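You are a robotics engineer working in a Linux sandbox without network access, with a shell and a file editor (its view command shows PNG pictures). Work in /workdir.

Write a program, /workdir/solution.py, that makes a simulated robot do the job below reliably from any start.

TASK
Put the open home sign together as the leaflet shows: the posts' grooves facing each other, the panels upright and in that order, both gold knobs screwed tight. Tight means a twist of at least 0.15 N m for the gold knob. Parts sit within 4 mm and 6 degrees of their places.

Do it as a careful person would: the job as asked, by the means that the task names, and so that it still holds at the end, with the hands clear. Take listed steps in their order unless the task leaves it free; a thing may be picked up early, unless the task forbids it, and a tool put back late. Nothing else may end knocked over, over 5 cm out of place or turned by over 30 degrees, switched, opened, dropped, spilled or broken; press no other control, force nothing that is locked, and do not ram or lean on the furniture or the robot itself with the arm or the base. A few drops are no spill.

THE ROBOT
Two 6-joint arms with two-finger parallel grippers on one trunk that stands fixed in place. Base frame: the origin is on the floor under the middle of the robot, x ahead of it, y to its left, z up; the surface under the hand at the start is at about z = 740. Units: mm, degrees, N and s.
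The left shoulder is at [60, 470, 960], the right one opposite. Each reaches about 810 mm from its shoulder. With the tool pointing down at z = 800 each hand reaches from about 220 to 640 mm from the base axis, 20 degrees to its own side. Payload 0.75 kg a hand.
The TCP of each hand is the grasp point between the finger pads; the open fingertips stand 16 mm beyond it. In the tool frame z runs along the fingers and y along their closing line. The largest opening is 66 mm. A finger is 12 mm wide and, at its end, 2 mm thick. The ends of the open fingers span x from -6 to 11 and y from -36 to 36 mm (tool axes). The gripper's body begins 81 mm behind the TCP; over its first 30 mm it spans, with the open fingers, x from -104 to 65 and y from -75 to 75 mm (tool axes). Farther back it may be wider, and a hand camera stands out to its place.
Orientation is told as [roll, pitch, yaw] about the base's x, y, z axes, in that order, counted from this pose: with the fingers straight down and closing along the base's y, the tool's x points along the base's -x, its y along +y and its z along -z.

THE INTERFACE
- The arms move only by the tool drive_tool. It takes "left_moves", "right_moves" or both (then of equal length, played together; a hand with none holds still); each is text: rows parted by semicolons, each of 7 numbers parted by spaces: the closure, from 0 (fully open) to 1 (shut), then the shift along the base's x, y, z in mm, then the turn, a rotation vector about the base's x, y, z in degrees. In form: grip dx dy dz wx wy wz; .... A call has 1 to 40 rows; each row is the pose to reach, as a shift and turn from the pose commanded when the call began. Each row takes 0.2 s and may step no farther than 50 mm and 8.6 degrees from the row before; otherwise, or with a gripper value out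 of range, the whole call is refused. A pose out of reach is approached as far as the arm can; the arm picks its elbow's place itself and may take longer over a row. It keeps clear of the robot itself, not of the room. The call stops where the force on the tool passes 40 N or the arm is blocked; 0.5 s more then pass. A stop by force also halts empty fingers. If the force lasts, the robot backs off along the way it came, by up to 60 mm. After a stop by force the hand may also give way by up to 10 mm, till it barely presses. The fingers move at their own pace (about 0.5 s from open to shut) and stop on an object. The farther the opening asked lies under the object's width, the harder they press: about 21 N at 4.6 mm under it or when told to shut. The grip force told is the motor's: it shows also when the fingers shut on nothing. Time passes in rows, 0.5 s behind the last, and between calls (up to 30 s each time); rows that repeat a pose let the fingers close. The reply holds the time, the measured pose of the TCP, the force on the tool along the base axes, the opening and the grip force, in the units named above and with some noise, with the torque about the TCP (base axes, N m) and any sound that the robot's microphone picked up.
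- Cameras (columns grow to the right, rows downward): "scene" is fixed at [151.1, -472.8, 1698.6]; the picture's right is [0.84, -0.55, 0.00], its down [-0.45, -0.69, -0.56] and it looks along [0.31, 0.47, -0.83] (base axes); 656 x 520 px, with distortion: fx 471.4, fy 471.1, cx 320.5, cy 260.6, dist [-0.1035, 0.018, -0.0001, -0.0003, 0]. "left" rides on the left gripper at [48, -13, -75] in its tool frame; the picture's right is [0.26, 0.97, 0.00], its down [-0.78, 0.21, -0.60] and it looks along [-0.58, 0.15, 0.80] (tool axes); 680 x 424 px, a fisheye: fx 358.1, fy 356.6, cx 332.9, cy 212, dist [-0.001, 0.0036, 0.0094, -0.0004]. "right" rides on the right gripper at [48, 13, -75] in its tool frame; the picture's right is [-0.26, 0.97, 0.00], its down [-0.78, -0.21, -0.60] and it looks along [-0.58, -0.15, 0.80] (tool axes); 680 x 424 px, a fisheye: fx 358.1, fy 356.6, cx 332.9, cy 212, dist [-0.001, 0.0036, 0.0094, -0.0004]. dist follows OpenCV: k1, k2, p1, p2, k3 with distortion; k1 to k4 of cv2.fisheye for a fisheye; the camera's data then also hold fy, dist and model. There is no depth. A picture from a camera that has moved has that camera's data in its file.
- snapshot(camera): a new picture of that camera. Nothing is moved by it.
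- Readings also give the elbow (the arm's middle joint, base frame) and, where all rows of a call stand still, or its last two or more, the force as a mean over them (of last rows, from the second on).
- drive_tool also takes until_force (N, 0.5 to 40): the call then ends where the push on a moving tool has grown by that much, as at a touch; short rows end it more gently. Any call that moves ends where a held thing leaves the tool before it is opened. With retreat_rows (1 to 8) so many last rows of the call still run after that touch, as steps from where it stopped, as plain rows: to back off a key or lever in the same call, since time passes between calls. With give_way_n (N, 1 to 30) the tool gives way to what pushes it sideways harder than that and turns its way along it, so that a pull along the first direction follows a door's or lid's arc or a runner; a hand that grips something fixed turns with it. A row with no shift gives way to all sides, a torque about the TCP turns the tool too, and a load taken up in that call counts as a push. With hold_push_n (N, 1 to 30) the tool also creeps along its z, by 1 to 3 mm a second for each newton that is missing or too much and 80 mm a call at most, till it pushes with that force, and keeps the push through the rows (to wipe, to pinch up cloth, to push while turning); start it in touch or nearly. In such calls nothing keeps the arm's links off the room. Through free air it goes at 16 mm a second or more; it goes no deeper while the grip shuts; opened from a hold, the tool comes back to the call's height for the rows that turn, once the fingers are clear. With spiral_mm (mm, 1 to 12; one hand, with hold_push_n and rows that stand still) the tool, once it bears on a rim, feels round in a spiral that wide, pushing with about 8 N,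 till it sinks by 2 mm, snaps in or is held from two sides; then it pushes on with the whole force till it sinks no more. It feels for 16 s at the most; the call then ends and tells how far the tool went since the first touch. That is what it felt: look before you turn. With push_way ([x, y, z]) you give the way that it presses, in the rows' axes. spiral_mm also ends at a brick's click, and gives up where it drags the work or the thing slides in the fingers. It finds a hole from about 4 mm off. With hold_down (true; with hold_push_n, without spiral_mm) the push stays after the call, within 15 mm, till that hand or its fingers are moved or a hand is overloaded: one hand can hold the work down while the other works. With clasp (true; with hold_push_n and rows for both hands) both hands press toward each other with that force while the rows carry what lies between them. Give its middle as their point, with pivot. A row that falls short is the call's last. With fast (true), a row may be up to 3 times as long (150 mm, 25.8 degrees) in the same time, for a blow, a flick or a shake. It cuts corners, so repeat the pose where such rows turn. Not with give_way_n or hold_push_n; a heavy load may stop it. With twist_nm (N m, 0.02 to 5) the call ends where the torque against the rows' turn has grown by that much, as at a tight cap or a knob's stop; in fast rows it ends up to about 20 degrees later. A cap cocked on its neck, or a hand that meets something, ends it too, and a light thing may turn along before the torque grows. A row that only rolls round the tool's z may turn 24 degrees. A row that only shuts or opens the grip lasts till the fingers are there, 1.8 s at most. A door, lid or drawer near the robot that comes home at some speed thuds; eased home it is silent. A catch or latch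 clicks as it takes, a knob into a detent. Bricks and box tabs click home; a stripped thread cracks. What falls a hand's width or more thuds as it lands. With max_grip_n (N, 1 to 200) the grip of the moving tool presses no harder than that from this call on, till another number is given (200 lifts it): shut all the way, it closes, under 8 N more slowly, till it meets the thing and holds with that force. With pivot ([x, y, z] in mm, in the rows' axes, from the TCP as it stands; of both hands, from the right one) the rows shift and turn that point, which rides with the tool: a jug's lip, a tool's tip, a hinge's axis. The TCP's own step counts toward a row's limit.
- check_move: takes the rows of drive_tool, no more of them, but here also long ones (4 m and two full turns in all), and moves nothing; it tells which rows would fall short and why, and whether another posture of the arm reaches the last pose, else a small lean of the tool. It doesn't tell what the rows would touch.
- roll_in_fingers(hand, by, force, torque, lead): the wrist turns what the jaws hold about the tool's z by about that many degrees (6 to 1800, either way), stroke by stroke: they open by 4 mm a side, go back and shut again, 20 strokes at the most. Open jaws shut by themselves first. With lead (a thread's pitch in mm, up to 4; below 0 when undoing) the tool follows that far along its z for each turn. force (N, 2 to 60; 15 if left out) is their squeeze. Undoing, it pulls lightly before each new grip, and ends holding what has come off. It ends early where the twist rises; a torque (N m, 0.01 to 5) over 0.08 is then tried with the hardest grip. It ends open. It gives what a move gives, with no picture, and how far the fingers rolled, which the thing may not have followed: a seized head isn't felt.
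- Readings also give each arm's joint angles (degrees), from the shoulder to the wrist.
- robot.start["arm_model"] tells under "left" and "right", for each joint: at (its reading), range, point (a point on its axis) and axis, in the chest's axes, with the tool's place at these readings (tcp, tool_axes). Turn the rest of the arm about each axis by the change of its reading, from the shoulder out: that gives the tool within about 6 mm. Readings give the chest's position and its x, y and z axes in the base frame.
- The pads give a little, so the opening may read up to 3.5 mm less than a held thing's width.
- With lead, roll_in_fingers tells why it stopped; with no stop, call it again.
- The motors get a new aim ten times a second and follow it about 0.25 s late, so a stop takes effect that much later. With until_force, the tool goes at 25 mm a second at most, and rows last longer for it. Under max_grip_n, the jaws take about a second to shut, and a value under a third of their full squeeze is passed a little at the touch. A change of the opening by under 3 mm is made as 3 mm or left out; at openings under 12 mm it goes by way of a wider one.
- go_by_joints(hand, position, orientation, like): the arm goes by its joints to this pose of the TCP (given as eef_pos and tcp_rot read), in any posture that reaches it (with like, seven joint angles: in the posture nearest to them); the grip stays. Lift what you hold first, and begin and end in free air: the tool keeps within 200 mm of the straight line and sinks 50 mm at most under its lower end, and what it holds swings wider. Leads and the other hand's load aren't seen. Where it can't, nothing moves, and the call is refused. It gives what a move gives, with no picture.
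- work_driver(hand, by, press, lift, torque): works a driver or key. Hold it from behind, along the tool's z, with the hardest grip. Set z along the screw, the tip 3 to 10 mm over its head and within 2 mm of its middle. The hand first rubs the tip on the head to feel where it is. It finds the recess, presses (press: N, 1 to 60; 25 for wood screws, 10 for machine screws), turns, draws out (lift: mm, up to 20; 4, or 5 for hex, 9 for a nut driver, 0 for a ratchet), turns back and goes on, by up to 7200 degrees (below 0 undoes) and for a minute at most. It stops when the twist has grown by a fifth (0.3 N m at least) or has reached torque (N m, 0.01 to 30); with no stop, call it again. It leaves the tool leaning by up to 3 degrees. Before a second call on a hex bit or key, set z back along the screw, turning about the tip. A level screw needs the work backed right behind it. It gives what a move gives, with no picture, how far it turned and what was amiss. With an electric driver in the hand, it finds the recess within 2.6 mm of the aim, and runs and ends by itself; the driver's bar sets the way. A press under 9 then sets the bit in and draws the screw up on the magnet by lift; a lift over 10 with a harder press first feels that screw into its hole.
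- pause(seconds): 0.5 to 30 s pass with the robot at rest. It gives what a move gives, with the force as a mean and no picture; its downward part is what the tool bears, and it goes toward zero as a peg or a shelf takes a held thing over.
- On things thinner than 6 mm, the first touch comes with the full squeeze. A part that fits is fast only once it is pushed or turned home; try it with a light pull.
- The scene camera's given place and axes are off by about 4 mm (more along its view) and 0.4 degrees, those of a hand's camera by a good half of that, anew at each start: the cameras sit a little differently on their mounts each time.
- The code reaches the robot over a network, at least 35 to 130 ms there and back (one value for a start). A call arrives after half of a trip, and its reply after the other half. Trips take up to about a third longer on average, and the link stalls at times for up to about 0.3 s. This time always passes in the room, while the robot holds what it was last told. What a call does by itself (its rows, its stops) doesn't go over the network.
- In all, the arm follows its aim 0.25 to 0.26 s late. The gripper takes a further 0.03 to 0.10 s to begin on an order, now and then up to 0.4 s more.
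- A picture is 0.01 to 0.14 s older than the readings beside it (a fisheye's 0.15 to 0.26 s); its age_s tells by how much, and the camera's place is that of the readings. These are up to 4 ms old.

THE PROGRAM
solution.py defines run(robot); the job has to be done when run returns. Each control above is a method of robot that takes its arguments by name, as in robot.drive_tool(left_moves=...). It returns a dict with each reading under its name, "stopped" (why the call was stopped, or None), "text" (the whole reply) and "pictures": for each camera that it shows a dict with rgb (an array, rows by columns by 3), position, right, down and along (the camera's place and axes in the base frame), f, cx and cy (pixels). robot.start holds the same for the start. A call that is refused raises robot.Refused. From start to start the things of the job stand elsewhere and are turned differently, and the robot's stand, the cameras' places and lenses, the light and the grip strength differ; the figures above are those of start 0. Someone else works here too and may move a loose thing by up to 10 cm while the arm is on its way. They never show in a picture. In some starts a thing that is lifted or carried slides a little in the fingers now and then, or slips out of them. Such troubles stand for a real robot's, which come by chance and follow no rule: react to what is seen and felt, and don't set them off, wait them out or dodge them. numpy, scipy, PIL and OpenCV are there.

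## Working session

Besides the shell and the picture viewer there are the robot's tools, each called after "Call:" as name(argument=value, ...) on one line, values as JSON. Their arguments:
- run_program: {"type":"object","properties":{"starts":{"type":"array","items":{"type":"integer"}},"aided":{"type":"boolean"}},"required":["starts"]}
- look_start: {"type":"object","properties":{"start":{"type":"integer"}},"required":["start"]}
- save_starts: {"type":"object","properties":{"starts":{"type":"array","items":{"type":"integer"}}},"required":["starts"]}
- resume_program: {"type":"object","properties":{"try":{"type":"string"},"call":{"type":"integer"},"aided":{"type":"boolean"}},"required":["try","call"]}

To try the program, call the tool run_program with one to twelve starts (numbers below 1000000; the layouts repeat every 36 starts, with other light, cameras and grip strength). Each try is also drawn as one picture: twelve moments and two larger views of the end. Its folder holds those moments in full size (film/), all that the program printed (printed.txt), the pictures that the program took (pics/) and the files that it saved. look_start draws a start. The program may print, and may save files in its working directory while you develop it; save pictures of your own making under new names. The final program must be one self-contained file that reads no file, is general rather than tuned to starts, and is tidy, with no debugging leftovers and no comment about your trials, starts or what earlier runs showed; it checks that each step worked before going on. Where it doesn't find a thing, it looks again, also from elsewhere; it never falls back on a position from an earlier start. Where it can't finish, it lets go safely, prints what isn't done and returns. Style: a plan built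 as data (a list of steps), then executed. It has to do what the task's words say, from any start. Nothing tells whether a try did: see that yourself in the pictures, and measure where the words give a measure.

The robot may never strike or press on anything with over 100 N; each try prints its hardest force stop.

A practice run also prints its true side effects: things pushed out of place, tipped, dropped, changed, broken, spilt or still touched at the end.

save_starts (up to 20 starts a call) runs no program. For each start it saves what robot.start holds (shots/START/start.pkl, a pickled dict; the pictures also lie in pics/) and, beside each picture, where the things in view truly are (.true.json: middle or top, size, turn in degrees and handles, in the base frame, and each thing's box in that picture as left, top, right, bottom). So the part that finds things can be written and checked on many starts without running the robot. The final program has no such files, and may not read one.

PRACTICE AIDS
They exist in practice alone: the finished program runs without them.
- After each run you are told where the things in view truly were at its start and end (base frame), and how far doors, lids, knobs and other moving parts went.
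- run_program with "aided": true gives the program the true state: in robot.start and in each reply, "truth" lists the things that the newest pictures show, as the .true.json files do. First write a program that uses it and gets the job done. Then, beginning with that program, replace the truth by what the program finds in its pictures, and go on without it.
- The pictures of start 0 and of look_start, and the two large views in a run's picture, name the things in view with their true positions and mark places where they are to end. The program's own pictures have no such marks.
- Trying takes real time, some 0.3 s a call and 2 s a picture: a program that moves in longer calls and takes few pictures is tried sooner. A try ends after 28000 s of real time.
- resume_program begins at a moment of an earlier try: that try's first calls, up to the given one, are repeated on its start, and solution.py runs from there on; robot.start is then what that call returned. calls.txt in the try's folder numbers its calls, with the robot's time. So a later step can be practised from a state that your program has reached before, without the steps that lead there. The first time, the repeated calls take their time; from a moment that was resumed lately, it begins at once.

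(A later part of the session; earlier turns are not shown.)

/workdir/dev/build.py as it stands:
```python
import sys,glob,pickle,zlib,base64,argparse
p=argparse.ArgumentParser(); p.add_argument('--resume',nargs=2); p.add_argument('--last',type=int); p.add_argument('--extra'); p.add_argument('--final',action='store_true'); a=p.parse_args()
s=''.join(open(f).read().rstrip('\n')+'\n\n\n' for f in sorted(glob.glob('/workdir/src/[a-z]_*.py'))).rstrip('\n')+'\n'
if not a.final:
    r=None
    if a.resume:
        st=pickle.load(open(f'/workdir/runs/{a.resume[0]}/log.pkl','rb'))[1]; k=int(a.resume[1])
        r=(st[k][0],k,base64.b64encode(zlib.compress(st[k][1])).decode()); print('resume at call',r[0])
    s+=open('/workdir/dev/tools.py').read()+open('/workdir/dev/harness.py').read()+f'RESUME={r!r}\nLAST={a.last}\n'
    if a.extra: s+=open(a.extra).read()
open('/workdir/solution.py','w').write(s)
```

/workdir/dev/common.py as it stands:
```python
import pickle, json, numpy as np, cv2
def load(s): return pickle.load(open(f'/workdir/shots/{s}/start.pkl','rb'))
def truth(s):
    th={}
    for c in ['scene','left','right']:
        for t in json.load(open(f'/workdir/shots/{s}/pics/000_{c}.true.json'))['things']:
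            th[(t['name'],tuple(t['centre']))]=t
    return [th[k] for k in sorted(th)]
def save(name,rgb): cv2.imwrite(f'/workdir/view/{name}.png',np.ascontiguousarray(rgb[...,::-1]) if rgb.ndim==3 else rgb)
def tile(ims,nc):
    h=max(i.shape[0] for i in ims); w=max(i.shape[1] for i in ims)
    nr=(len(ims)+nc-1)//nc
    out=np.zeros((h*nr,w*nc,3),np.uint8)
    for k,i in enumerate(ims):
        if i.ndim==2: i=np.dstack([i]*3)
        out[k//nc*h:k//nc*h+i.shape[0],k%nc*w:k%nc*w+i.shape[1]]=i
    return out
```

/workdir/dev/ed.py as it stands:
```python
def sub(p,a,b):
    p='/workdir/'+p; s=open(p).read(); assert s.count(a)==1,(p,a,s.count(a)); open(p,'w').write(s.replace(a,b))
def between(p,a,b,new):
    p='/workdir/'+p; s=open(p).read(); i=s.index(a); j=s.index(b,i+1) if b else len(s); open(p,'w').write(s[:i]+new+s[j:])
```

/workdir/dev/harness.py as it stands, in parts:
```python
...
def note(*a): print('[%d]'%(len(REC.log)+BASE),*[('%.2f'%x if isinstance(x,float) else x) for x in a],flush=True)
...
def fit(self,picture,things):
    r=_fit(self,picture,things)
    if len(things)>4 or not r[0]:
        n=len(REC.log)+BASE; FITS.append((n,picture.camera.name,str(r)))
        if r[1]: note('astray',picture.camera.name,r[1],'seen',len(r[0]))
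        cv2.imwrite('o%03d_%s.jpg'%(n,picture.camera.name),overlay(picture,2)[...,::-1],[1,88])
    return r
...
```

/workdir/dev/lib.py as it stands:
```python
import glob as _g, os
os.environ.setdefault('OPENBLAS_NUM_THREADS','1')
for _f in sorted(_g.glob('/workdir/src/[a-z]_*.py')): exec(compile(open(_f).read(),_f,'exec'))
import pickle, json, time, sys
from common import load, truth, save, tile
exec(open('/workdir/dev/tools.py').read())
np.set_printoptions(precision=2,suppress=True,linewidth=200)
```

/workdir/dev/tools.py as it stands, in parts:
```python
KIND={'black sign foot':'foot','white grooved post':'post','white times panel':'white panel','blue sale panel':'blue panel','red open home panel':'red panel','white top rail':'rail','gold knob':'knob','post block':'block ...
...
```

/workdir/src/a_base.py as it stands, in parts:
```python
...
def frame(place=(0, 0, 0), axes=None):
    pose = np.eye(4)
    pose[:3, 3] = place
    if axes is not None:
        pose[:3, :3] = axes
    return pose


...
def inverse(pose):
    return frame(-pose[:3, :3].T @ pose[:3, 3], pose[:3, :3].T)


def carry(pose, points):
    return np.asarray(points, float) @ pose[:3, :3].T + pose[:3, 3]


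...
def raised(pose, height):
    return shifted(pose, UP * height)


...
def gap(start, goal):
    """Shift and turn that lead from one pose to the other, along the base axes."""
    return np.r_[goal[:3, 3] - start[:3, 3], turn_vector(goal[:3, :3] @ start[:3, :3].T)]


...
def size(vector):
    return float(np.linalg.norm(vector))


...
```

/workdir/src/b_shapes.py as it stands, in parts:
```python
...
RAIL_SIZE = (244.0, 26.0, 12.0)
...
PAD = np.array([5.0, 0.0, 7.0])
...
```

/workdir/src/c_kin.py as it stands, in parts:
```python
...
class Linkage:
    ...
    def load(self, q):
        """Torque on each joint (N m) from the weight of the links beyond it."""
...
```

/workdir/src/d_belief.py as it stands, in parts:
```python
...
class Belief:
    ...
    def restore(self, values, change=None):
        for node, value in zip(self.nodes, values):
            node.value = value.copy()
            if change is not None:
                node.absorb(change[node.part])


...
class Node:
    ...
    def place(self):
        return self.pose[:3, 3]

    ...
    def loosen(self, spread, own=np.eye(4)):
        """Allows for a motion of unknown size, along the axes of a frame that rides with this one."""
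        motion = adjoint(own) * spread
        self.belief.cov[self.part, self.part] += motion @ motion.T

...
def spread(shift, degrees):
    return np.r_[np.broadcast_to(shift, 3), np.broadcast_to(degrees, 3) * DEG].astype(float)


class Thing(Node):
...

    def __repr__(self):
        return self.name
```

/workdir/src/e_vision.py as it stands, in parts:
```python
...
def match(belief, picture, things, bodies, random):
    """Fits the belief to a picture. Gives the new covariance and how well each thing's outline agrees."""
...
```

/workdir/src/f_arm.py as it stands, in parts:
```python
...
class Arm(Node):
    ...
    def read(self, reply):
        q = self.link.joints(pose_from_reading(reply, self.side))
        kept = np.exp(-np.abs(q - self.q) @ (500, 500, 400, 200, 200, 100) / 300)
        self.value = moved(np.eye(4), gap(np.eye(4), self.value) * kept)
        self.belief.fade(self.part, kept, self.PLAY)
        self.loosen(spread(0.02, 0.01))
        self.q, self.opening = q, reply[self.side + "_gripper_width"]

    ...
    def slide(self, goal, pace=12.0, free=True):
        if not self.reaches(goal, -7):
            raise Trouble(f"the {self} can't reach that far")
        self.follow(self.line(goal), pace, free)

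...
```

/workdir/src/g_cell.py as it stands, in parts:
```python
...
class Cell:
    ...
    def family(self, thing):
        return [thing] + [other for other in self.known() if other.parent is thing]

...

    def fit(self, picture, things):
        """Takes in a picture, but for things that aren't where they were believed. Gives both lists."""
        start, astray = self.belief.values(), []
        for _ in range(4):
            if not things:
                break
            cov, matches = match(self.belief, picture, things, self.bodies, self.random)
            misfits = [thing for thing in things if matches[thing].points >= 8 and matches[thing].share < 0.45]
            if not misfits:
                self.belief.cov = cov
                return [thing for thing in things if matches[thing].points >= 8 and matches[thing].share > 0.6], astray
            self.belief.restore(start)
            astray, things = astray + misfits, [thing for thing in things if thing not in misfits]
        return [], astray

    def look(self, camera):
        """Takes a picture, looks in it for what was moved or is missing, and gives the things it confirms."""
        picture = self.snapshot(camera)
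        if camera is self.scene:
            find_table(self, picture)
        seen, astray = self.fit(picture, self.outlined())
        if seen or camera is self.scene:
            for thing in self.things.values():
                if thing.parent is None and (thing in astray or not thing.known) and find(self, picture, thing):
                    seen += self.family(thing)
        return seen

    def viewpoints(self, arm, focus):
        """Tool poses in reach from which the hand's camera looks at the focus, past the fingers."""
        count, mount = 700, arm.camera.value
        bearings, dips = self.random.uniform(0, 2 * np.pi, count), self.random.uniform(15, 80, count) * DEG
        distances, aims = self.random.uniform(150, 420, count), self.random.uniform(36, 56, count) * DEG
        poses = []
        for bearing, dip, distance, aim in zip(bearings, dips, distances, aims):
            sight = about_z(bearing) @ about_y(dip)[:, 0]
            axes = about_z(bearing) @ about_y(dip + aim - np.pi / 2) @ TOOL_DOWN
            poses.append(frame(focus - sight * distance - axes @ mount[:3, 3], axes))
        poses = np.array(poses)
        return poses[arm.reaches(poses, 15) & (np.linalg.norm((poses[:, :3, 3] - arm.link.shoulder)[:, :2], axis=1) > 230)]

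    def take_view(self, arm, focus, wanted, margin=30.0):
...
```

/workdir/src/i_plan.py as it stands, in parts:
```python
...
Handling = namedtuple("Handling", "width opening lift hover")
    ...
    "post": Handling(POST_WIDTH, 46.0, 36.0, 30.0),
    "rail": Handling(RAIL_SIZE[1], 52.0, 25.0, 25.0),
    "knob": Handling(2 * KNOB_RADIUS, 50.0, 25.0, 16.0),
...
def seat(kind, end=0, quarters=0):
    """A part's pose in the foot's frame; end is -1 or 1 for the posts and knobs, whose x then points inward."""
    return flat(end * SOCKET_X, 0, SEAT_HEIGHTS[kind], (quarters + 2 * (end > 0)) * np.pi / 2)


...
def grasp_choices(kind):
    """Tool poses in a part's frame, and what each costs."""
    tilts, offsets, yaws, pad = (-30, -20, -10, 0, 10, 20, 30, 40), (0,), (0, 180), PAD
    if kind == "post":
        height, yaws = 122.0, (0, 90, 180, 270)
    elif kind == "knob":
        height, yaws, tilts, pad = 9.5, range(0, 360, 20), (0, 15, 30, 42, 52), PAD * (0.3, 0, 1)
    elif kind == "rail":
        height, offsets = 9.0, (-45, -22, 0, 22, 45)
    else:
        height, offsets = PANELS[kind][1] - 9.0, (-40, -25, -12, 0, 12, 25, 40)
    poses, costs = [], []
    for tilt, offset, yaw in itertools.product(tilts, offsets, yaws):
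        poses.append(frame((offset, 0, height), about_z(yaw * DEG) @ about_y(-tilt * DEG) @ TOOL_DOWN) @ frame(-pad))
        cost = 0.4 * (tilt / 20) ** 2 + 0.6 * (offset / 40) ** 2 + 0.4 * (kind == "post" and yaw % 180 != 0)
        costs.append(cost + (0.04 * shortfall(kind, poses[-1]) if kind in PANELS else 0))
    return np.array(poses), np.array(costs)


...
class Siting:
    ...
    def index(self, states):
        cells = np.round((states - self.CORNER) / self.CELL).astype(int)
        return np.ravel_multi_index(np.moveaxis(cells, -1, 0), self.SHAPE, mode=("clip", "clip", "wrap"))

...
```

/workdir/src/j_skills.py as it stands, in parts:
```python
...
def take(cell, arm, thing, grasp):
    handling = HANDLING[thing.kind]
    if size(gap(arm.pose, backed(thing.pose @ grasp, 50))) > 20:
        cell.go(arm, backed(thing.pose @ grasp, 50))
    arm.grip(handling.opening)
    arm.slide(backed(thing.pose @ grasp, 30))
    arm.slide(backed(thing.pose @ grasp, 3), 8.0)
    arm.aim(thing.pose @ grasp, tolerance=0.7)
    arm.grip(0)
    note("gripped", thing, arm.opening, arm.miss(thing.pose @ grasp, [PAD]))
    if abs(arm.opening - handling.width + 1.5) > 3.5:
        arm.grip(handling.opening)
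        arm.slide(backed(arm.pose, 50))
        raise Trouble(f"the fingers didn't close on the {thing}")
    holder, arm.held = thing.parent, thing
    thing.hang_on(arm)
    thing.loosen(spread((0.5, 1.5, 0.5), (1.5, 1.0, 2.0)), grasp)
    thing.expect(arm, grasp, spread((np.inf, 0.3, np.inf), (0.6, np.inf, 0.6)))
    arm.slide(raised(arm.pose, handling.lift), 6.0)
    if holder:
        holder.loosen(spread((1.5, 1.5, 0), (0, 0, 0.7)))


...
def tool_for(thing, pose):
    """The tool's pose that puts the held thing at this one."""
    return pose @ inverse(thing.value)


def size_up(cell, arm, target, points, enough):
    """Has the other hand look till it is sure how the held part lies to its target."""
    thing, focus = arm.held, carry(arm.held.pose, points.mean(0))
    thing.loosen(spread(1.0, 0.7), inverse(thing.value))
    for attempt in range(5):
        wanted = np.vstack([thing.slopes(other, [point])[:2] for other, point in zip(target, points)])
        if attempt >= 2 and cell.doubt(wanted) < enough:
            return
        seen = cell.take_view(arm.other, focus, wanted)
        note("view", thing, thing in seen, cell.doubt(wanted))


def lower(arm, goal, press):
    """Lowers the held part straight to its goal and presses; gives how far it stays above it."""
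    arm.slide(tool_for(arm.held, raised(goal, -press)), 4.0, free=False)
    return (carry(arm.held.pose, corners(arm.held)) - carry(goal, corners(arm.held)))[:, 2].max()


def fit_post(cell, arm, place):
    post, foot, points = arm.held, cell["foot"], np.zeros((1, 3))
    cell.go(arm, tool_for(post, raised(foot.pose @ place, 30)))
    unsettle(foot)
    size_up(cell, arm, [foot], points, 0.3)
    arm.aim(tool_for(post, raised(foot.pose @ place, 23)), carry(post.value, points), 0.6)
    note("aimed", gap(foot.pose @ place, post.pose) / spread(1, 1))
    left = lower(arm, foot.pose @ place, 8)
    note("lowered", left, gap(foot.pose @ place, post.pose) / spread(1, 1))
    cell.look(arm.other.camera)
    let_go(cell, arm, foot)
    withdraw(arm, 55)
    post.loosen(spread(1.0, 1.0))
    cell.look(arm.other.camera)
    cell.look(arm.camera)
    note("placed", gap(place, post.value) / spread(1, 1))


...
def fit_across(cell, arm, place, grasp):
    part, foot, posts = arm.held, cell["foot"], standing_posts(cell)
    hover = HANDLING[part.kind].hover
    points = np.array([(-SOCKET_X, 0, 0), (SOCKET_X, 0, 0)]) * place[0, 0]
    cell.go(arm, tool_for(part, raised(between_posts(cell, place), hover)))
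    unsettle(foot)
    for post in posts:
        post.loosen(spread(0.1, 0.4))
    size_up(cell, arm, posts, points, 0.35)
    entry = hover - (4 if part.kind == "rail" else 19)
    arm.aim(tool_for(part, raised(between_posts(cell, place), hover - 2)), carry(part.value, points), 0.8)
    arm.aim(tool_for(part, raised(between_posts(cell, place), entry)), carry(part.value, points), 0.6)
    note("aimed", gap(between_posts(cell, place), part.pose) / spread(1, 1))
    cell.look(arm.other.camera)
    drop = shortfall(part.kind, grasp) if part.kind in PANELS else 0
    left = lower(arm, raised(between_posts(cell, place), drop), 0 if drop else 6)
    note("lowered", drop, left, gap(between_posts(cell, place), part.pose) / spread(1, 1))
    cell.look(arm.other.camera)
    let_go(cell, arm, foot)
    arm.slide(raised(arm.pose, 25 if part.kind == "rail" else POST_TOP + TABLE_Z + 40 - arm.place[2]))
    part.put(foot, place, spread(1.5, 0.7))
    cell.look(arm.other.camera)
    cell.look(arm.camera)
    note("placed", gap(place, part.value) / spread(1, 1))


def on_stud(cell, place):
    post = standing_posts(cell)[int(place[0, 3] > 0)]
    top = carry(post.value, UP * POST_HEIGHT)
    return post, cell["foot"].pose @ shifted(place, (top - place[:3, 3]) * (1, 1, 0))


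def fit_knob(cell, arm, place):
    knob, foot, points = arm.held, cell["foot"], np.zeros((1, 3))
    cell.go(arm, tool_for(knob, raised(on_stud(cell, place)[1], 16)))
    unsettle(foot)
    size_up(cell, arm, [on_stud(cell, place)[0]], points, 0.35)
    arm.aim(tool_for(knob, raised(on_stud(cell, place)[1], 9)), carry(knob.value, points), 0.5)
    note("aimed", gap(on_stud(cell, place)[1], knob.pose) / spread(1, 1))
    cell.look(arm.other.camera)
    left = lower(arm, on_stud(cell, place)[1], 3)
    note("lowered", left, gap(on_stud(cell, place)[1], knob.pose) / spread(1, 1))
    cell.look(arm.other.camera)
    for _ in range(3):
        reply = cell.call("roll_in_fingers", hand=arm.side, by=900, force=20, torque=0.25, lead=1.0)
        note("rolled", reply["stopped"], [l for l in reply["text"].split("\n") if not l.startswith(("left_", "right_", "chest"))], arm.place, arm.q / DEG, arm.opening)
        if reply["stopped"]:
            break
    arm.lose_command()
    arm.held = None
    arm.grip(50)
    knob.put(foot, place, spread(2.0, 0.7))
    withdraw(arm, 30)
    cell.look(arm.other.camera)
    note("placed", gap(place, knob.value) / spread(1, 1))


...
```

Call:
resume_program(try="014_start15", call=167, aided=true)

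```text
start 15: the program ran to its end; ended at 655 s after 140 calls; force stops 0; side effects: none; picture: runs/015_start15/film.png
truly, at the start (base frame, mm): black sign foot middle [364.0, -29.0, 752.0], turned -63.0 degrees; white grooved post middle [346.0, 242.0, 833.0], turned -75.0 degrees; white grooved post middle [423.0, 263.0, 833.0], turned -75.0 degrees; white times panel middle [316.0, -322.0, 764.0], turned -102.0 degrees; blue sale panel middle [434.0, -347.0, 782.0], turned -102.0 degrees; red open home panel middle [375.0, -334.0, 766.0], turned -102.0 degrees; white top rail middle [433.0, 428.0, 746.0], turned -14.0 degrees; gold knob middle [476.0, 166.0, 754.0], turned 12.0 degrees; gold knob middle [501.0, 78.0, 754.0], turned -98.0 degrees; post block middle [384.0, 252.0, 754.0], turned -75.0 degrees; panel stand middle [375.0, -334.0, 749.0], turned -102.0 degrees; sign leaflet middle [759.0, 97.0, 873.0], turned -106.0 degrees
truly, at the end (base frame, mm): black sign foot middle [365.0, -29.0, 752.0], turned -63.0 degrees; white grooved post middle [319.0, 62.0, 834.0], turned -63.0 degrees; white grooved post middle [411.0, -121.0, 834.0], turned 117.0 degrees; white times panel middle [365.0, -29.0, 780.0], turned 117.0 degrees; blue sale panel middle [366.0, -30.0, 830.0], turned 117.0 degrees; red open home panel middle [366.0, -31.0, 882.0], turned 117.0 degrees; white top rail middle [367.0, -34.0, 917.0], turned -63.0 degrees; gold knob middle [476.0, 166.0, 754.0], turned 12.0 degrees; gold knob middle [501.0, 78.0, 754.0], turned -98.0 degrees; post block middle [384.0, 253.0, 754.0], turned -75.0 degrees; panel stand middle [375.0, -334.0, 749.0], turned -102.0 degrees; sign leaflet middle [759.0, 97.0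, 873.0], turned -106.0 degrees
[167] STEP 4 across_step blue panel
[167] move blue panel 0.21 right arm tilt 10.00 [-18.1   0.   65. ]
[177] gripped blue panel 3.60 0.60
[183] view blue panel True 0.97
[186] view blue panel True 0.68
[189] view blue panel False 0.58
[192] view blue panel True 0.47
[195] view blue panel True 0.44
[203] aimed [ -0.1   0.3 112.7   0.   -0.    0.2]
[206] lowered 0.00 1.69 [ 3.5  2.5  1.   0.7 -0.5  0. ]
[208] astray left [first post] seen 7
[215] placed [-0.   0.2  1.   0.1  0.3  0. ]
[215] cpu 7 t 476
[215] STEP 5 across_step red panel
[215] move red panel 0.10 right arm tilt 10.00 [-6.1  0.  33. ]
[225] gripped red panel 3.60 0.36
[231] view red panel True 1.17
[234] view red panel True 0.55
[237] view red panel True 0.51
[240] view red panel True 0.49
[243] view red panel True 0.43
[250] aimed [-0.2  0.  46.2 -0.1  0.  -0. ]
[253] lowered 0.00 1.71 [ 3.   3.3  0.7  0.8 -0.3 -0.1]
[255] astray left [first post, blue panel] seen 7
[260] astray left [blue panel] seen 8
[262] astray right [blue panel] seen 7
[262] placed [ 0.  -0.4  0.9  0.3  0.2  0. ]
[262] cpu 7 t 565
[262] STEP 6 across_step rail
[262] move rail 0.35 left arm tilt 10.00 [-18.3   0.   16.8]
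[272] gripped rail 24.80 0.48
[277] view rail True 1.50
[281] astray right [rail] seen 8
[281] view rail False 0.99
[284] astray right [rail] seen 8
[284] view rail False 0.91
[287] astray right [rail] seen 7
[287] view rail False 0.92
[290] view rail True 0.82
[295] aimed [-0.3  0.3 19.5  0.1  0.   0.1]
[298] lowered 0 14.97 [ 2.6 -5.2 10.4 -1.9 -1.1 -0.1]
[300] astray right [rail, second post] seen 5
[305] astray right [second post] seen 6
[307] placed [ 3.4  0.4  6.3 -0.   3.9  0.1]
[307] cpu 8 t 655
[307] STEP 7 knob_step first knob -1
Traceback (most recent call last):
  File "solution.py", line 1882, in run
    note('STEP',k,step.__name__,*args); step(cell,*args)
                                        ~~~~^^^^^^^^^^^^
  File "solution.py", line 1799, in knob_step
    move = fetch(cell, cell[name], [foot.pose @ seat("knob", end)])
  File "solution.py", line 1772, in fetch
    move = moves(cell, thing, goals, rests)[0]
           ~~~~~~~~~~~~~~~~~~~~~~~~~~~~~~~~^^^
IndexError: list index out of range
```

```bash
cd /workdir; cat > dev/tr.py <<'E'
from lib import *
import sys
run=sys.argv[1]; B,st,log,F=pickle.load(open(f'/workdir/runs/{run}/log.pkl','rb'))
lo,hi=int(sys.argv[2]),int(sys.argv[3]); pat=sys.argv[4].split(',')
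for k,(n,kw,o) in enumerate(log):
    k+=B+1
    if lo<=k<=hi and o.get('truth') and n=='snapshot':
        print(k,n,kw.get('camera'),[(t['name'].split()[-1][:4] if 'panel' not in t['name'] else t['name'][:4],t['centre'],t['yaw'],t.get('foot_top_z')) for t in o['truth'] if any(p in t['name'] for p in pat)])
E
python dev/tr.py 015_start15 167 307 post\ ,grooved,rail | cut -c1-260; ls runs/015_start15; python - <<'E'
import pickle
B,st,log,F=pickle.load(open('/workdir/runs/015_start15/log.pkl','rb'))
print([t for t in log[-1][2]['truth']][:3])
E
```

```text
172 snapshot right [('post', [320.0, 61.0, 833.0], -63.0, [746.0, 921.0]), ('post', [409.0, -118.0, 833.0], 116.0, [746.0, 921.0]), ('rail', [433.0, 428.0, 746.0], -14.0, [740.0, 752.0]), ('bloc', [384.0, 253.0, 754.0], -75.0, [740.0, 768.0])]
183 snapshot left [('post', [320.0, 61.0, 833.0], -63.0, [746.0, 921.0]), ('post', [409.0, -118.0, 833.0], 116.0, [746.0, 921.0]), ('rail', [433.0, 428.0, 746.0], -14.0, [740.0, 752.0]), ('bloc', [384.0, 253.0, 754.0], -75.0, [740.0, 768.0])]
186 snapshot left [('post', [320.0, 61.0, 833.0], -63.0, [746.0, 921.0]), ('post', [409.0, -118.0, 833.0], 116.0, [746.0, 921.0]), ('rail', [433.0, 428.0, 746.0], -14.0, [740.0, 752.0]), ('bloc', [384.0, 253.0, 754.0], -75.0, [740.0, 768.0])]
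189 snapshot left [('post', [320.0, 61.0, 833.0], -63.0, [746.0, 921.0]), ('post', [409.0, -118.0, 833.0], 116.0, [746.0, 921.0]), ('rail', [433.0, 428.0, 746.0], -14.0, [740.0, 752.0]), ('bloc', [384.0, 253.0, 754.0], -75.0, [740.0, 768.0])]
192 snapshot left [('post', [320.0, 61.0, 833.0], -63.0, [746.0, 921.0]), ('post', [409.0, -118.0, 833.0], 116.0, [746.0, 921.0]), ('rail', [433.0, 428.0, 746.0], -14.0, [740.0, 752.0]), ('bloc', [384.0, 253.0, 754.0], -75.0, [740.0, 768.0])]
195 snapshot left [('post', [320.0, 61.0, 833.0], -63.0, [746.0, 921.0]), ('post', [409.0, -118.0, 833.0], 116.0, [746.0, 921.0]), ('rail', [433.0, 428.0, 746.0], -14.0, [740.0, 752.0]), ('bloc', [384.0, 253.0, 754.0], -75.0, [740.0, 768.0])]
205 snapshot left [('post', [320.0, 61.0, 833.0], -63.0, [746.0, 921.0]), ('post', [409.0, -118.0, 833.0], 116.0, [746.0, 921.0]), ('rail', [433.0, 428.0, 746.0], -14.0, [740.0, 752.0]), ('bloc', [384.0, 253.0, 754.0], -75.0, [740.0, 768.0])]
208 snapshot left [('post', [322.0, 62.0, 834.0], -63.0, [746.0, 922.0]), ('post', [412.0, -117.0, 834.0], 116.0, [746.0, 922.0]), ('rail', [433.0, 428.0, 746.0], -14.0, [740.0, 752.0]), ('bloc', [384.0, 253.0, 754.0], -75.0, [740.0, 768.0])]
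213 snapshot left [('post', [320.0, 61.0, 833.0], -63.0, [746.0, 921.0]), ('post', [409.0, -118.0, 833.0], 116.0, [746.0, 921.0]), ('rail', [433.0, 428.0, 746.0], -14.0, [740.0, 752.0]), ('bloc', [384.0, 253.0, 754.0], -75.0, [740.0, 768.0])]
215 snapshot right [('post', [320.0, 61.0, 833.0], -63.0, [746.0, 921.0]), ('post', [409.0, -118.0, 833.0], 116.0, [746.0, 921.0]), ('rail', [433.0, 428.0, 746.0], -14.0, [740.0, 752.0]), ('bloc', [384.0, 253.0, 754.0], -75.0, [740.0, 768.0])]
220 snapshot right [('post', [320.0, 61.0, 833.0], -63.0, [746.0, 921.0]), ('post', [409.0, -118.0, 833.0], 116.0, [746.0, 921.0]), ('rail', [433.0, 428.0, 746.0], -14.0, [740.0, 752.0]), ('bloc', [384.0, 253.0, 754.0], -75.0, [740.0, 768.0])]
231 snapshot left [('post', [320.0, 61.0, 833.0], -63.0, [746.0, 921.0]), ('post', [409.0, -118.0, 833.0], 116.0, [746.0, 921.0]), ('rail', [433.0, 428.0, 746.0], -14.0, [740.0, 752.0]), ('bloc', [384.0, 253.0, 754.0], -75.0, [740.0, 768.0])]
234 snapshot left [('post', [320.0, 61.0, 833.0], -63.0, [746.0, 921.0]), ('post', [409.0, -118.0, 833.0], 116.0, [746.0, 921.0]), ('rail', [433.0, 428.0, 746.0], -14.0, [740.0, 752.0]), ('bloc', [384.0, 253.0, 754.0], -75.0, [740.0, 768.0])]
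237 snapshot left [('post', [320.0, 61.0, 833.0], -63.0, [746.0, 921.0]), ('post', [409.0, -118.0, 833.0], 116.0, [746.0, 921.0]), ('rail', [433.0, 428.0, 746.0], -14.0, [740.0, 752.0]), ('bloc', [384.0, 253.0, 754.0], -75.0, [740.0, 768.0])]
240 snapshot left [('post', [320.0, 61.0, 833.0], -63.0, [746.0, 921.0]), ('post', [409.0, -118.0, 833.0], 116.0, [746.0, 921.0]), ('rail', [433.0, 428.0, 746.0], -14.0, [740.0, 752.0]), ('bloc', [384.0, 253.0, 754.0], -75.0, [740.0, 768.0])]
243 snapshot left [('post', [320.0, 61.0, 833.0], -63.0, [746.0, 921.0]), ('post', [409.0, -118.0, 833.0], 116.0, [746.0, 921.0]), ('rail', [433.0, 428.0, 746.0], -14.0, [740.0, 752.0]), ('bloc', [384.0, 253.0, 754.0], -75.0, [740.0, 768.0])]
252 snapshot left [('post', [320.0, 61.0, 833.0], -63.0, [746.0, 921.0]), ('post', [409.0, -118.0, 833.0], 116.0, [746.0, 921.0]), ('rail', [433.0, 428.0, 746.0], -14.0, [740.0, 752.0]), ('bloc', [384.0, 253.0, 754.0], -75.0, [740.0, 768.0])]
255 snapshot left [('post', [321.0, 62.0, 834.0], -63.0, [746.0, 921.0]), ('post', [411.0, -117.0, 834.0], 117.0, [746.0, 921.0]), ('rail', [433.0, 428.0, 746.0], -14.0, [740.0, 752.0]), ('bloc', [384.0, 253.0, 754.0], -75.0, [740.0, 768.0])]
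260 snapshot left [('post', [319.0, 61.0, 834.0], -63.0, [746.0, 921.0]), ('post', [409.0, -118.0, 833.0], 117.0, [746.0, 921.0]), ('rail', [433.0, 428.0, 746.0], -14.0, [740.0, 752.0]), ('bloc', [384.0, 253.0, 754.0], -75.0, [740.0, 768.0])]
262 snapshot right [('post', [319.0, 61.0, 834.0], -63.0, [746.0, 921.0]), ('post', [409.0, -118.0, 833.0], 117.0, [746.0, 921.0]), ('rail', [433.0, 428.0, 746.0], -14.0, [740.0, 752.0]), ('bloc', [384.0, 253.0, 754.0], -75.0, [740.0, 768.0])]
267 snapshot left [('post', [319.0, 61.0, 834.0], -63.0, [746.0, 921.0]), ('post', [409.0, -118.0, 833.0], 117.0, [746.0, 921.0]), ('rail', [433.0, 428.0, 746.0], -14.0, [740.0, 752.0]), ('bloc', [384.0, 253.0, 754.0], -75.0, [740.0, 768.0])]
277 snapshot right [('post', [319.0, 61.0, 834.0], -63.0, [746.0, 921.0]), ('post', [409.0, -118.0, 833.0], 117.0, [746.0, 921.0]), ('rail', [366.0, -28.0, 932.0], -63.0, [921.0, 942.0]), ('bloc', [384.0, 253.0, 754.0], -75.0, [740.0, 768.0])]
281 snapshot right [('post', [319.0, 61.0, 834.0], -63.0, [746.0, 921.0]), ('post', [409.0, -118.0, 833.0], 117.0, [746.0, 921.0]), ('rail', [365.0, -28.0, 931.0], -63.0, [921.0, 941.0]), ('bloc', [384.0, 253.0, 754.0], -75.0, [740.0, 768.0])]
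284 snapshot right [('post', [319.0, 61.0, 834.0], -63.0, [746.0, 921.0]), ('post', [409.0, -118.0, 833.0], 117.0, [746.0, 921.0]), ('rail', [365.0, -28.0, 931.0], -63.0, [920.0, 941.0]), ('bloc', [384.0, 253.0, 754.0], -75.0, [740.0, 768.0])]
287 snapshot right [('post', [319.0, 61.0, 834.0], -63.0, [746.0, 921.0]), ('post', [409.0, -118.0, 833.0], 117.0, [746.0, 921.0]), ('rail', [365.0, -28.0, 931.0], -63.0, [920.0, 941.0]), ('bloc', [384.0, 253.0, 754.0], -75.0, [740.0, 768.0])]
290 snapshot right [('post', [319.0, 61.0, 834.0], -63.0, [746.0, 921.0]), ('post', [409.0, -118.0, 833.0], 117.0, [746.0, 921.0]), ('rail', [365.0, -28.0, 931.0], -63.0, [920.0, 941.0]), ('bloc', [384.0, 253.0, 754.0], -75.0, [740.0, 768.0])]
297 snapshot right [('post', [319.0, 61.0, 834.0], -63.0, [746.0, 921.0]), ('post', [410.0, -118.0, 834.0], 117.0, [746.0, 921.0]), ('rail', [366.0, -30.0, 928.0], -63.0, [919.0, 937.0]), ('bloc', [384.0, 253.0, 754.0], -75.0, [740.0, 768.0])]
300 snapshot right [('post', [320.0, 59.0, 834.0], -63.0, [746.0, 921.0]), ('post', [411.0, -121.0, 834.0], 117.0, [746.0, 922.0]), ('rail', [368.0, -35.0, 917.0], -63.0, [900.0, 935.0]), ('bloc', [384.0, 253.0, 754.0], -75.0, [740.0, 768.0])]
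305 snapshot right [('post', [319.0, 62.0, 834.0], -63.0, [746.0, 921.0]), ('post', [411.0, -121.0, 834.0], 117.0, [746.0, 922.0]), ('rail', [367.0, -34.0, 917.0], -63.0, [900.0, 935.0]), ('bloc', [384.0, 253.0, 754.0], -75.0, [740.0, 768.0])]
307 snapshot left [('post', [319.0, 62.0, 834.0], -63.0, [746.0, 921.0]), ('post', [411.0, -121.0, 834.0], 117.0, [746.0, 922.0]), ('rail', [367.0, -34.0, 917.0], -63.0, [900.0, 935.0]), ('bloc', [384.0, 253.0, 754.0], -75.0, [740.0, 768.0])]
calls.txt
film
film.png
log.pkl
o172_right.jpg
o183_left.jpg
o186_left.jpg
o189_left.jpg
o192_left.jpg
o195_left.jpg
o205_left.jpg
o208_left.jpg
o213_left.jpg
o215_right.jpg
o220_right.jpg
o231_left.jpg
o234_left.jpg
o237_left.jpg
o240_left.jpg
o243_left.jpg
o252_left.jpg
o255_left.jpg
o260_left.jpg
o262_right.jpg
o267_left.jpg
o277_right.jpg
o281_right.jpg
o284_right.jpg
o287_right.jpg
o290_right.jpg
o297_right.jpg
o300_right.jpg
o305_right.jpg
o307_left.jpg
pics
printed.txt
solution.py
[{'name': 'black sign foot', 'centre': [365.0, -29.0, 752.0], 'size': [270.0, 100.0, 24.0], 'yaw': -63.0, 'tilt': 0, 'foot_top_z': [740.0, 764.0]}, {'name': 'white grooved post', 'centre': [319.0, 62.0, 834.0], 'size': [20.0, 20.0, 175.0], 'yaw': -63.0, 'tilt': 1, 'foot_top_z': [746.0, 921.0]}, {'name': 'white grooved post', 'centre': [411.0, -121.0, 834.0], 'size': [20.0, 20.0, 175.0], 'yaw': 117.0, 'tilt': 2, 'foot_top_z': [746.0, 922.0]}]
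```

```bash
cd /workdir; cat > dev/show.py <<'E'
import sys,glob,cv2,numpy as np
sys.path.insert(0,'/workdir/dev')
from common import *
run=sys.argv[1]; z=float(sys.argv[2]); ims=[]
for a in sys.argv[3:]:
    n,*c=a.split(':')
    f=glob.glob(f'/workdir/runs/{run}/o{int(n):03d}_*.jpg')[0]; im=cv2.imread(f)[...,::-1]
    if c:
        x0,y0,x1,y1=[int(v)*2 for v in c[0].split(',')]; im=im[y0:y1,x0:x1]
    im=cv2.resize(im,None,fx=z/2,fy=z/2,interpolation=cv2.INTER_AREA if z<2 else cv2.INTER_CUBIC); cv2.putText(im,n,(3,16),0,.6,(255,255,0),2); ims.append(im)
save('s',tile(ims,max(1,min(len(ims),1500//ims[0].shape[1]))))
E
python dev/show.py 015_start15 1 277 281 284 290 297 300
```

```text
(no output)
```

View /workdir/view/s.png

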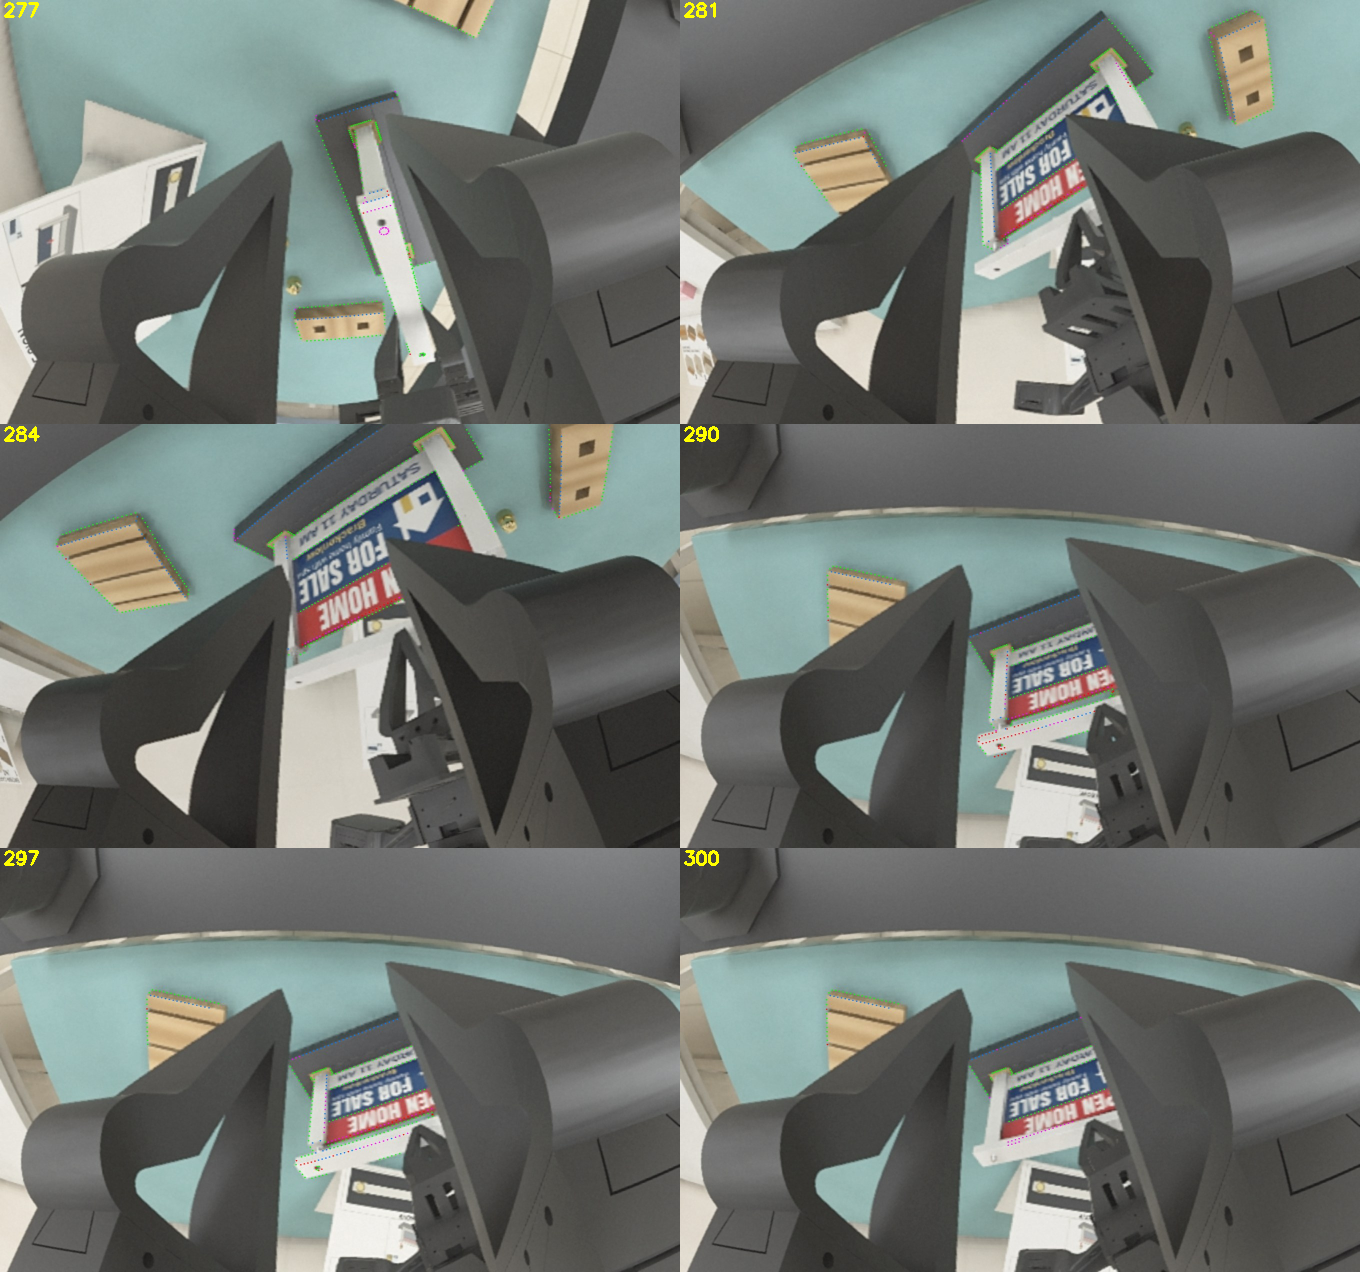

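```bash
cd /workdir; cat > /tmp/e.py <<'E'
import sys; sys.path.insert(0,'dev')
from ed import *
sub('src/d_belief.py','''    def __repr__(self):
        return self.name
''','''    def __repr__(self):
        return self.name

    def jolt(self, share=1.0):
        """Allows for a slide in the fingers, a push along the table or a lift from the seat."""
        if isinstance(self.parent, Arm):
            self.loosen(spread((4, 0.3, 4), (0.7, 5, 0.7)) * share, inverse(self.value) @ frame(PAD))
        elif self.parent is None:
            self.loosen(spread((9, 9, 0), (0, 0, 0 if self.kind == "knob" else 5)) * share)
        else:
            self.loosen(spread((2, 2, 5), 2.5) * share)
''')
between('src/g_cell.py','    def fit(self, picture, things):','    def look(self','''    def fit(self, picture, things):
        """Takes in a picture. Gives the things that it confirms, and those that aren't near their believed place."""
        belief, astray, tried = self.belief, [], []
        start, prior = belief.values(), belief.cov
        while things:
            posterior, matches = match(belief, picture, things, self.bodies, self.random)
            shown = [thing for thing in things if matches[thing].points >= 8]
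            doubtful = [thing for thing in shown if matches[thing].share < 0.85 and thing not in tried]
            tried += doubtful
            jolted = self.jolted(picture, posterior, {thing: matches[thing] for thing in doubtful})
            misfits = [thing for thing in shown if matches[thing].share < 0.45]
            if not jolted and not misfits:
                belief.cov = posterior
                return [thing for thing in shown if matches[thing].share > 0.6], astray
            belief.restore(start)
            belief.cov = prior
            for thing, value in jolted.items():
                thing.value = value
                thing.jolt()
            start = belief.values()
            if not jolted:
                astray, things = astray + misfits, [thing for thing in things if thing not in misfits]
        return [], astray

    def jolted(self, picture, cov, matches):
        """New values for those of the things that suit the picture clearly better after a jolt."""
        belief, values, found = self.belief, self.belief.values(), {}
        for thing, before in matches.items():
            if thing.parent not in found:
                belief.cov = cov.copy()
                thing.jolt()
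                after = match(belief, picture, self.family(thing), self.bodies, self.random)[1][thing]
                gain = (after.share - before.share) * min(after.points, before.points)
                if after.share > max(0.7, before.share + 0.1) and gain > 6:
                    found[thing] = thing.value
                    note("jolted", thing, before, after, gap(values[belief.nodes.index(thing)], thing.value) / spread(1, 1))
                belief.restore(values)
        return found

''')
sub('src/j_skills.py','''    if holder:
        holder.loosen(''','''    thing.jolt(0.5)
    if holder:
        holder.loosen(''')
between('src/j_skills.py','def lower(','def fit_post','''def lower(arm, goal, step):
    """Lowers the held part bit by bit to its goal. False if it gets stuck on the way."""
    tool = tool_for(arm.held, goal)
    height = arm.place[2] - tool[2, 3]
    for height in np.linspace(height, -1.0, int(abs(height) / step) + 2)[1:]:
        arm.slide(raised(tool, height), 4.0, free=False)
        note("lower", height, gap(raised(tool, height), arm.pose) / spread(1, 1))
        if arm.place[2] - tool[2, 3] > max(height, 0) + 3.5:
            return False
    return True


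''')
s=open('src/j_skills.py').read()
s=s.replace('lower(arm, foot.pose @ place, 8)','lower(arm, foot.pose @ place, 6)').replace('drop), 0 if drop else 6)','drop), 6 if part.kind == "rail" else 20)').replace('lower(arm, on_stud(cell, place)[1], 3)','lower(arm, on_stud(cell, place)[1], 4)')
s=s.replace('''    thing.loosen(spread(1.0, 0.7), inverse(thing.value))
''','''    thing.jolt(0.3)
    cell.look(arm.camera)
''').replace('''    entry = hover - (4 if part.kind == "rail" else 19)''','''    entry = hover - (14 if part.kind == "rail" else 19)''')
open('src/j_skills.py','w').write(s)
sub('src/i_plan.py','Handling(RAIL_SIZE[1], 52.0, 25.0, 25.0)','Handling(RAIL_SIZE[1], 52.0, 25.0, 34.0)')
sub('src/i_plan.py','height, offsets = 9.0, (-45, -22, 0, 22, 45)','height, offsets = 8.0, (-30, -15, 0, 15, 30)')
sub('src/i_plan.py','0.6 * (offset / 40) ** 2','(offset / (20 if kind == "rail" else 45)) ** 2')
sub('dev/harness.py',"""        if r[1]: note(""","""        th=[a.held for a in self.arms.values() if a.held]
        if th and REC.truth: note(picture.camera.name,held_error(self,th[0],REC.truth),th[0] in r[0])
        if r[1]: note(""")
open('dev/tools.py','a').write('''def held_error(cell,th,T):
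    c=[t for t in T if KIND.get(t['name'])==th.kind]; f=[t for t in T if KIND.get(t['name'])=='foot']
    if not c or not f: return ''
    mid=carry(th.pose,th.hull.middle); t=min(c,key=lambda t:size(t['centre']-mid)); zs=carry(th.pose,th.hull.points)[:,2]
    d=mid-t['centre']-(carry(cell['foot'].pose,(0,0,12))-f[0]['centre'])
    return 'err %.1f,%.1f,%.1f zspan %.1f/%.0f'%(*d,np.ptp(zs),np.ptp(t['foot_top_z']))
''')
E
python /tmp/e.py; cat > /tmp/x1.py <<'E'
def steps(cell):
    return [None]*6+[(across_step,"rail"),(knob_step,"second knob",-1)]
E
python - <<'E'
import sys; sys.path.insert(0,'/workdir/dev')
import pickle
B,st,log,F=pickle.load(open('/workdir/runs/015_start15/log.pkl','rb'))
d=pickle.loads(st[6][1]) if 0 else None
E
python dev/build.py --resume 015_start15 6 --last 8 --extra /tmp/x1.py
```

```text
resume at call 262
```

Call:
resume_program(try="015_start15", call=262, aided=true)

```text
start 15: the program ran to its end; ended at 840 s after 93 calls; force stops 0; side effects: none; picture: runs/016_start15/film.png
truly, at the start (base frame, mm): black sign foot middle [364.0, -29.0, 752.0], turned -63.0 degrees; white grooved post middle [346.0, 242.0, 833.0], turned -75.0 degrees; white grooved post middle [423.0, 263.0, 833.0], turned -75.0 degrees; white times panel middle [316.0, -322.0, 764.0], turned -102.0 degrees; blue sale panel middle [434.0, -347.0, 782.0], turned -102.0 degrees; red open home panel middle [375.0, -334.0, 766.0], turned -102.0 degrees; white top rail middle [433.0, 428.0, 746.0], turned -14.0 degrees; gold knob middle [476.0, 166.0, 754.0], turned 12.0 degrees; gold knob middle [501.0, 78.0, 754.0], turned -98.0 degrees; post block middle [384.0, 252.0, 754.0], turned -75.0 degrees; panel stand middle [375.0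, -334.0, 749.0], turned -102.0 degrees; sign leaflet middle [759.0, 97.0, 873.0], turned -106.0 degrees
truly, at the end (base frame, mm): black sign foot middle [365.0, -29.0, 752.0], turned -54.0 degrees; white grooved post middle [305.0, 51.0, 833.0], turned -54.0 degrees; white grooved post middle [423.0, -110.0, 833.0], turned 126.0 degrees; white times panel middle [365.0, -29.0, 780.0], turned 126.0 degrees; blue sale panel middle [365.0, -30.0, 830.0], turned 126.0 degrees; red open home panel middle [364.0, -29.0, 882.0], turned 126.0 degrees; white top rail middle [364.0, -29.0, 907.0], turned -54.0 degrees; gold knob middle [306.0, 51.0, 933.0], turned -168.0 degrees; gold knob middle [501.0, 78.0, 754.0], turned -98.0 degrees; post block middle [384.0, 253.0, 754.0], turned -75.0 degrees; panel stand middle [375.0, -334.0, 749.0], turned -102.0 degrees
0.2  0.   3.1 -0.2 -0.3  0. ]
[303] lowered 0 True [ 0.3 -0.   2.1 -0.2 -0.3  0. ]
[305] right err 0.4,-0.3,1.0 zspan 12.9/14 True
[312] placed [-0.4 -0.5 -1.7  0.3  0.2  0.1]
[312] cpu 9 t 663
[312] STEP 7 knob_step second knob -1
[312] move second knob 0.00 left arm tilt 0.00 [ 1.5  0.  16.5]
[322] gripped second knob 23.20 0.18
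[326] left err 0.6,-0.1,0.9 zspan 29.0/29 True
[329] jolted blue panel Match(points=43, share=0.5116279069767442) Match(points=88, share=0.9659090909090909) [ -0.1  -2.7 -10.4   5.4  -0.4   0.5]
[329] right err 0.6,-0.0,1.2 zspan 29.0/30 False
[329] astray right [second knob] seen 7
[329] view second knob False 0.47
[332] right err 0.0,-0.7,1.8 zspan 29.4/30 True
[332] view second knob True 0.40
[335] right err -0.0,-0.6,1.9 zspan 29.3/29 True
[335] view second knob True 0.37
[338] right err 0.1,-0.4,2.1 zspan 29.3/29 False
[338] view second knob False 0.37
[341] right err 0.1,-0.4,2.1 zspan 29.2/29 True
[341] view second knob True 0.38
[345] aimed [ 0.7 -0.2  8.7  0.1 -0.2  0. ]
[347] right err -0.1,0.1,2.0 zspan 29.1/29 True
[348] lower 5.40 [ 0.4 -0.  -0.4 -0.3  0.1  0.1]
[349] lower 2.20 [ 0.6 -0.5  2.9 -0.4 -0.1  0.1]
[350] lower -1.00 [ 1.2 -1.5  5.8 -0.6 -0.2 -0. ]
[350] lowered False [ 1.2 -1.6  4.8 -0.6 -0.2 -0. ]
[352] jolted first post Match(points=52, share=0.46153846153846156) Match(points=51, share=1.0) [ 0.3 -0.1  0.   0.3  0.5  0.1]
[352] right err 0.7,-0.2,2.1 zspan 29.2/29 True
[353] rolled None ['time_s: 808.9', 'fingers rolled: 143.0', 'strokes: 5'] [318.9  57.3 926.7] [-55.8  29.1  73.6  -4.1  81.  175.2] 66.00
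[354] rolled the arm has no room for the strokes ['time_s: 838.6', 'fingers rolled: 3.0', 'strokes: 3', 'stopped: the arm has no room for the strokes'] [310.5  54.5 925.8] [-56.9  29.1  73.7  -3.8  81.5 175.4] 25.60
Traceback (most recent call last):
  File "solution.py", line 1931, in run
    note('STEP',k,step.__name__,*args); step(cell,*args)
                                        ~~~~^^^^^^^^^^^^
  File "solution.py", line 1841, in knob_step
    fit_knob(cell, move.arm, seat("knob", end))
    ~~~~~~~~^^^^^^^^^^^^^^^^^^^^^^^^^^^^^^^^^^^
  File "solution.py", line 1806, in fit_knob
    withdraw(arm, 30)
    ~~~~~~~~^^^^^^^^^
  File "solution.py", line 1691, in withdraw
    arm.slide(backed(arm.pose, by), 10.0)
    ~~~~~~~~~^^^^^^^^^^^^^^^^^^^^^^^^^^^^
  File "solution.py", line 918, in slide
    raise Trouble(f"the {self} can't reach that far")
<run_path>.Trouble: the left arm can't reach that far
```

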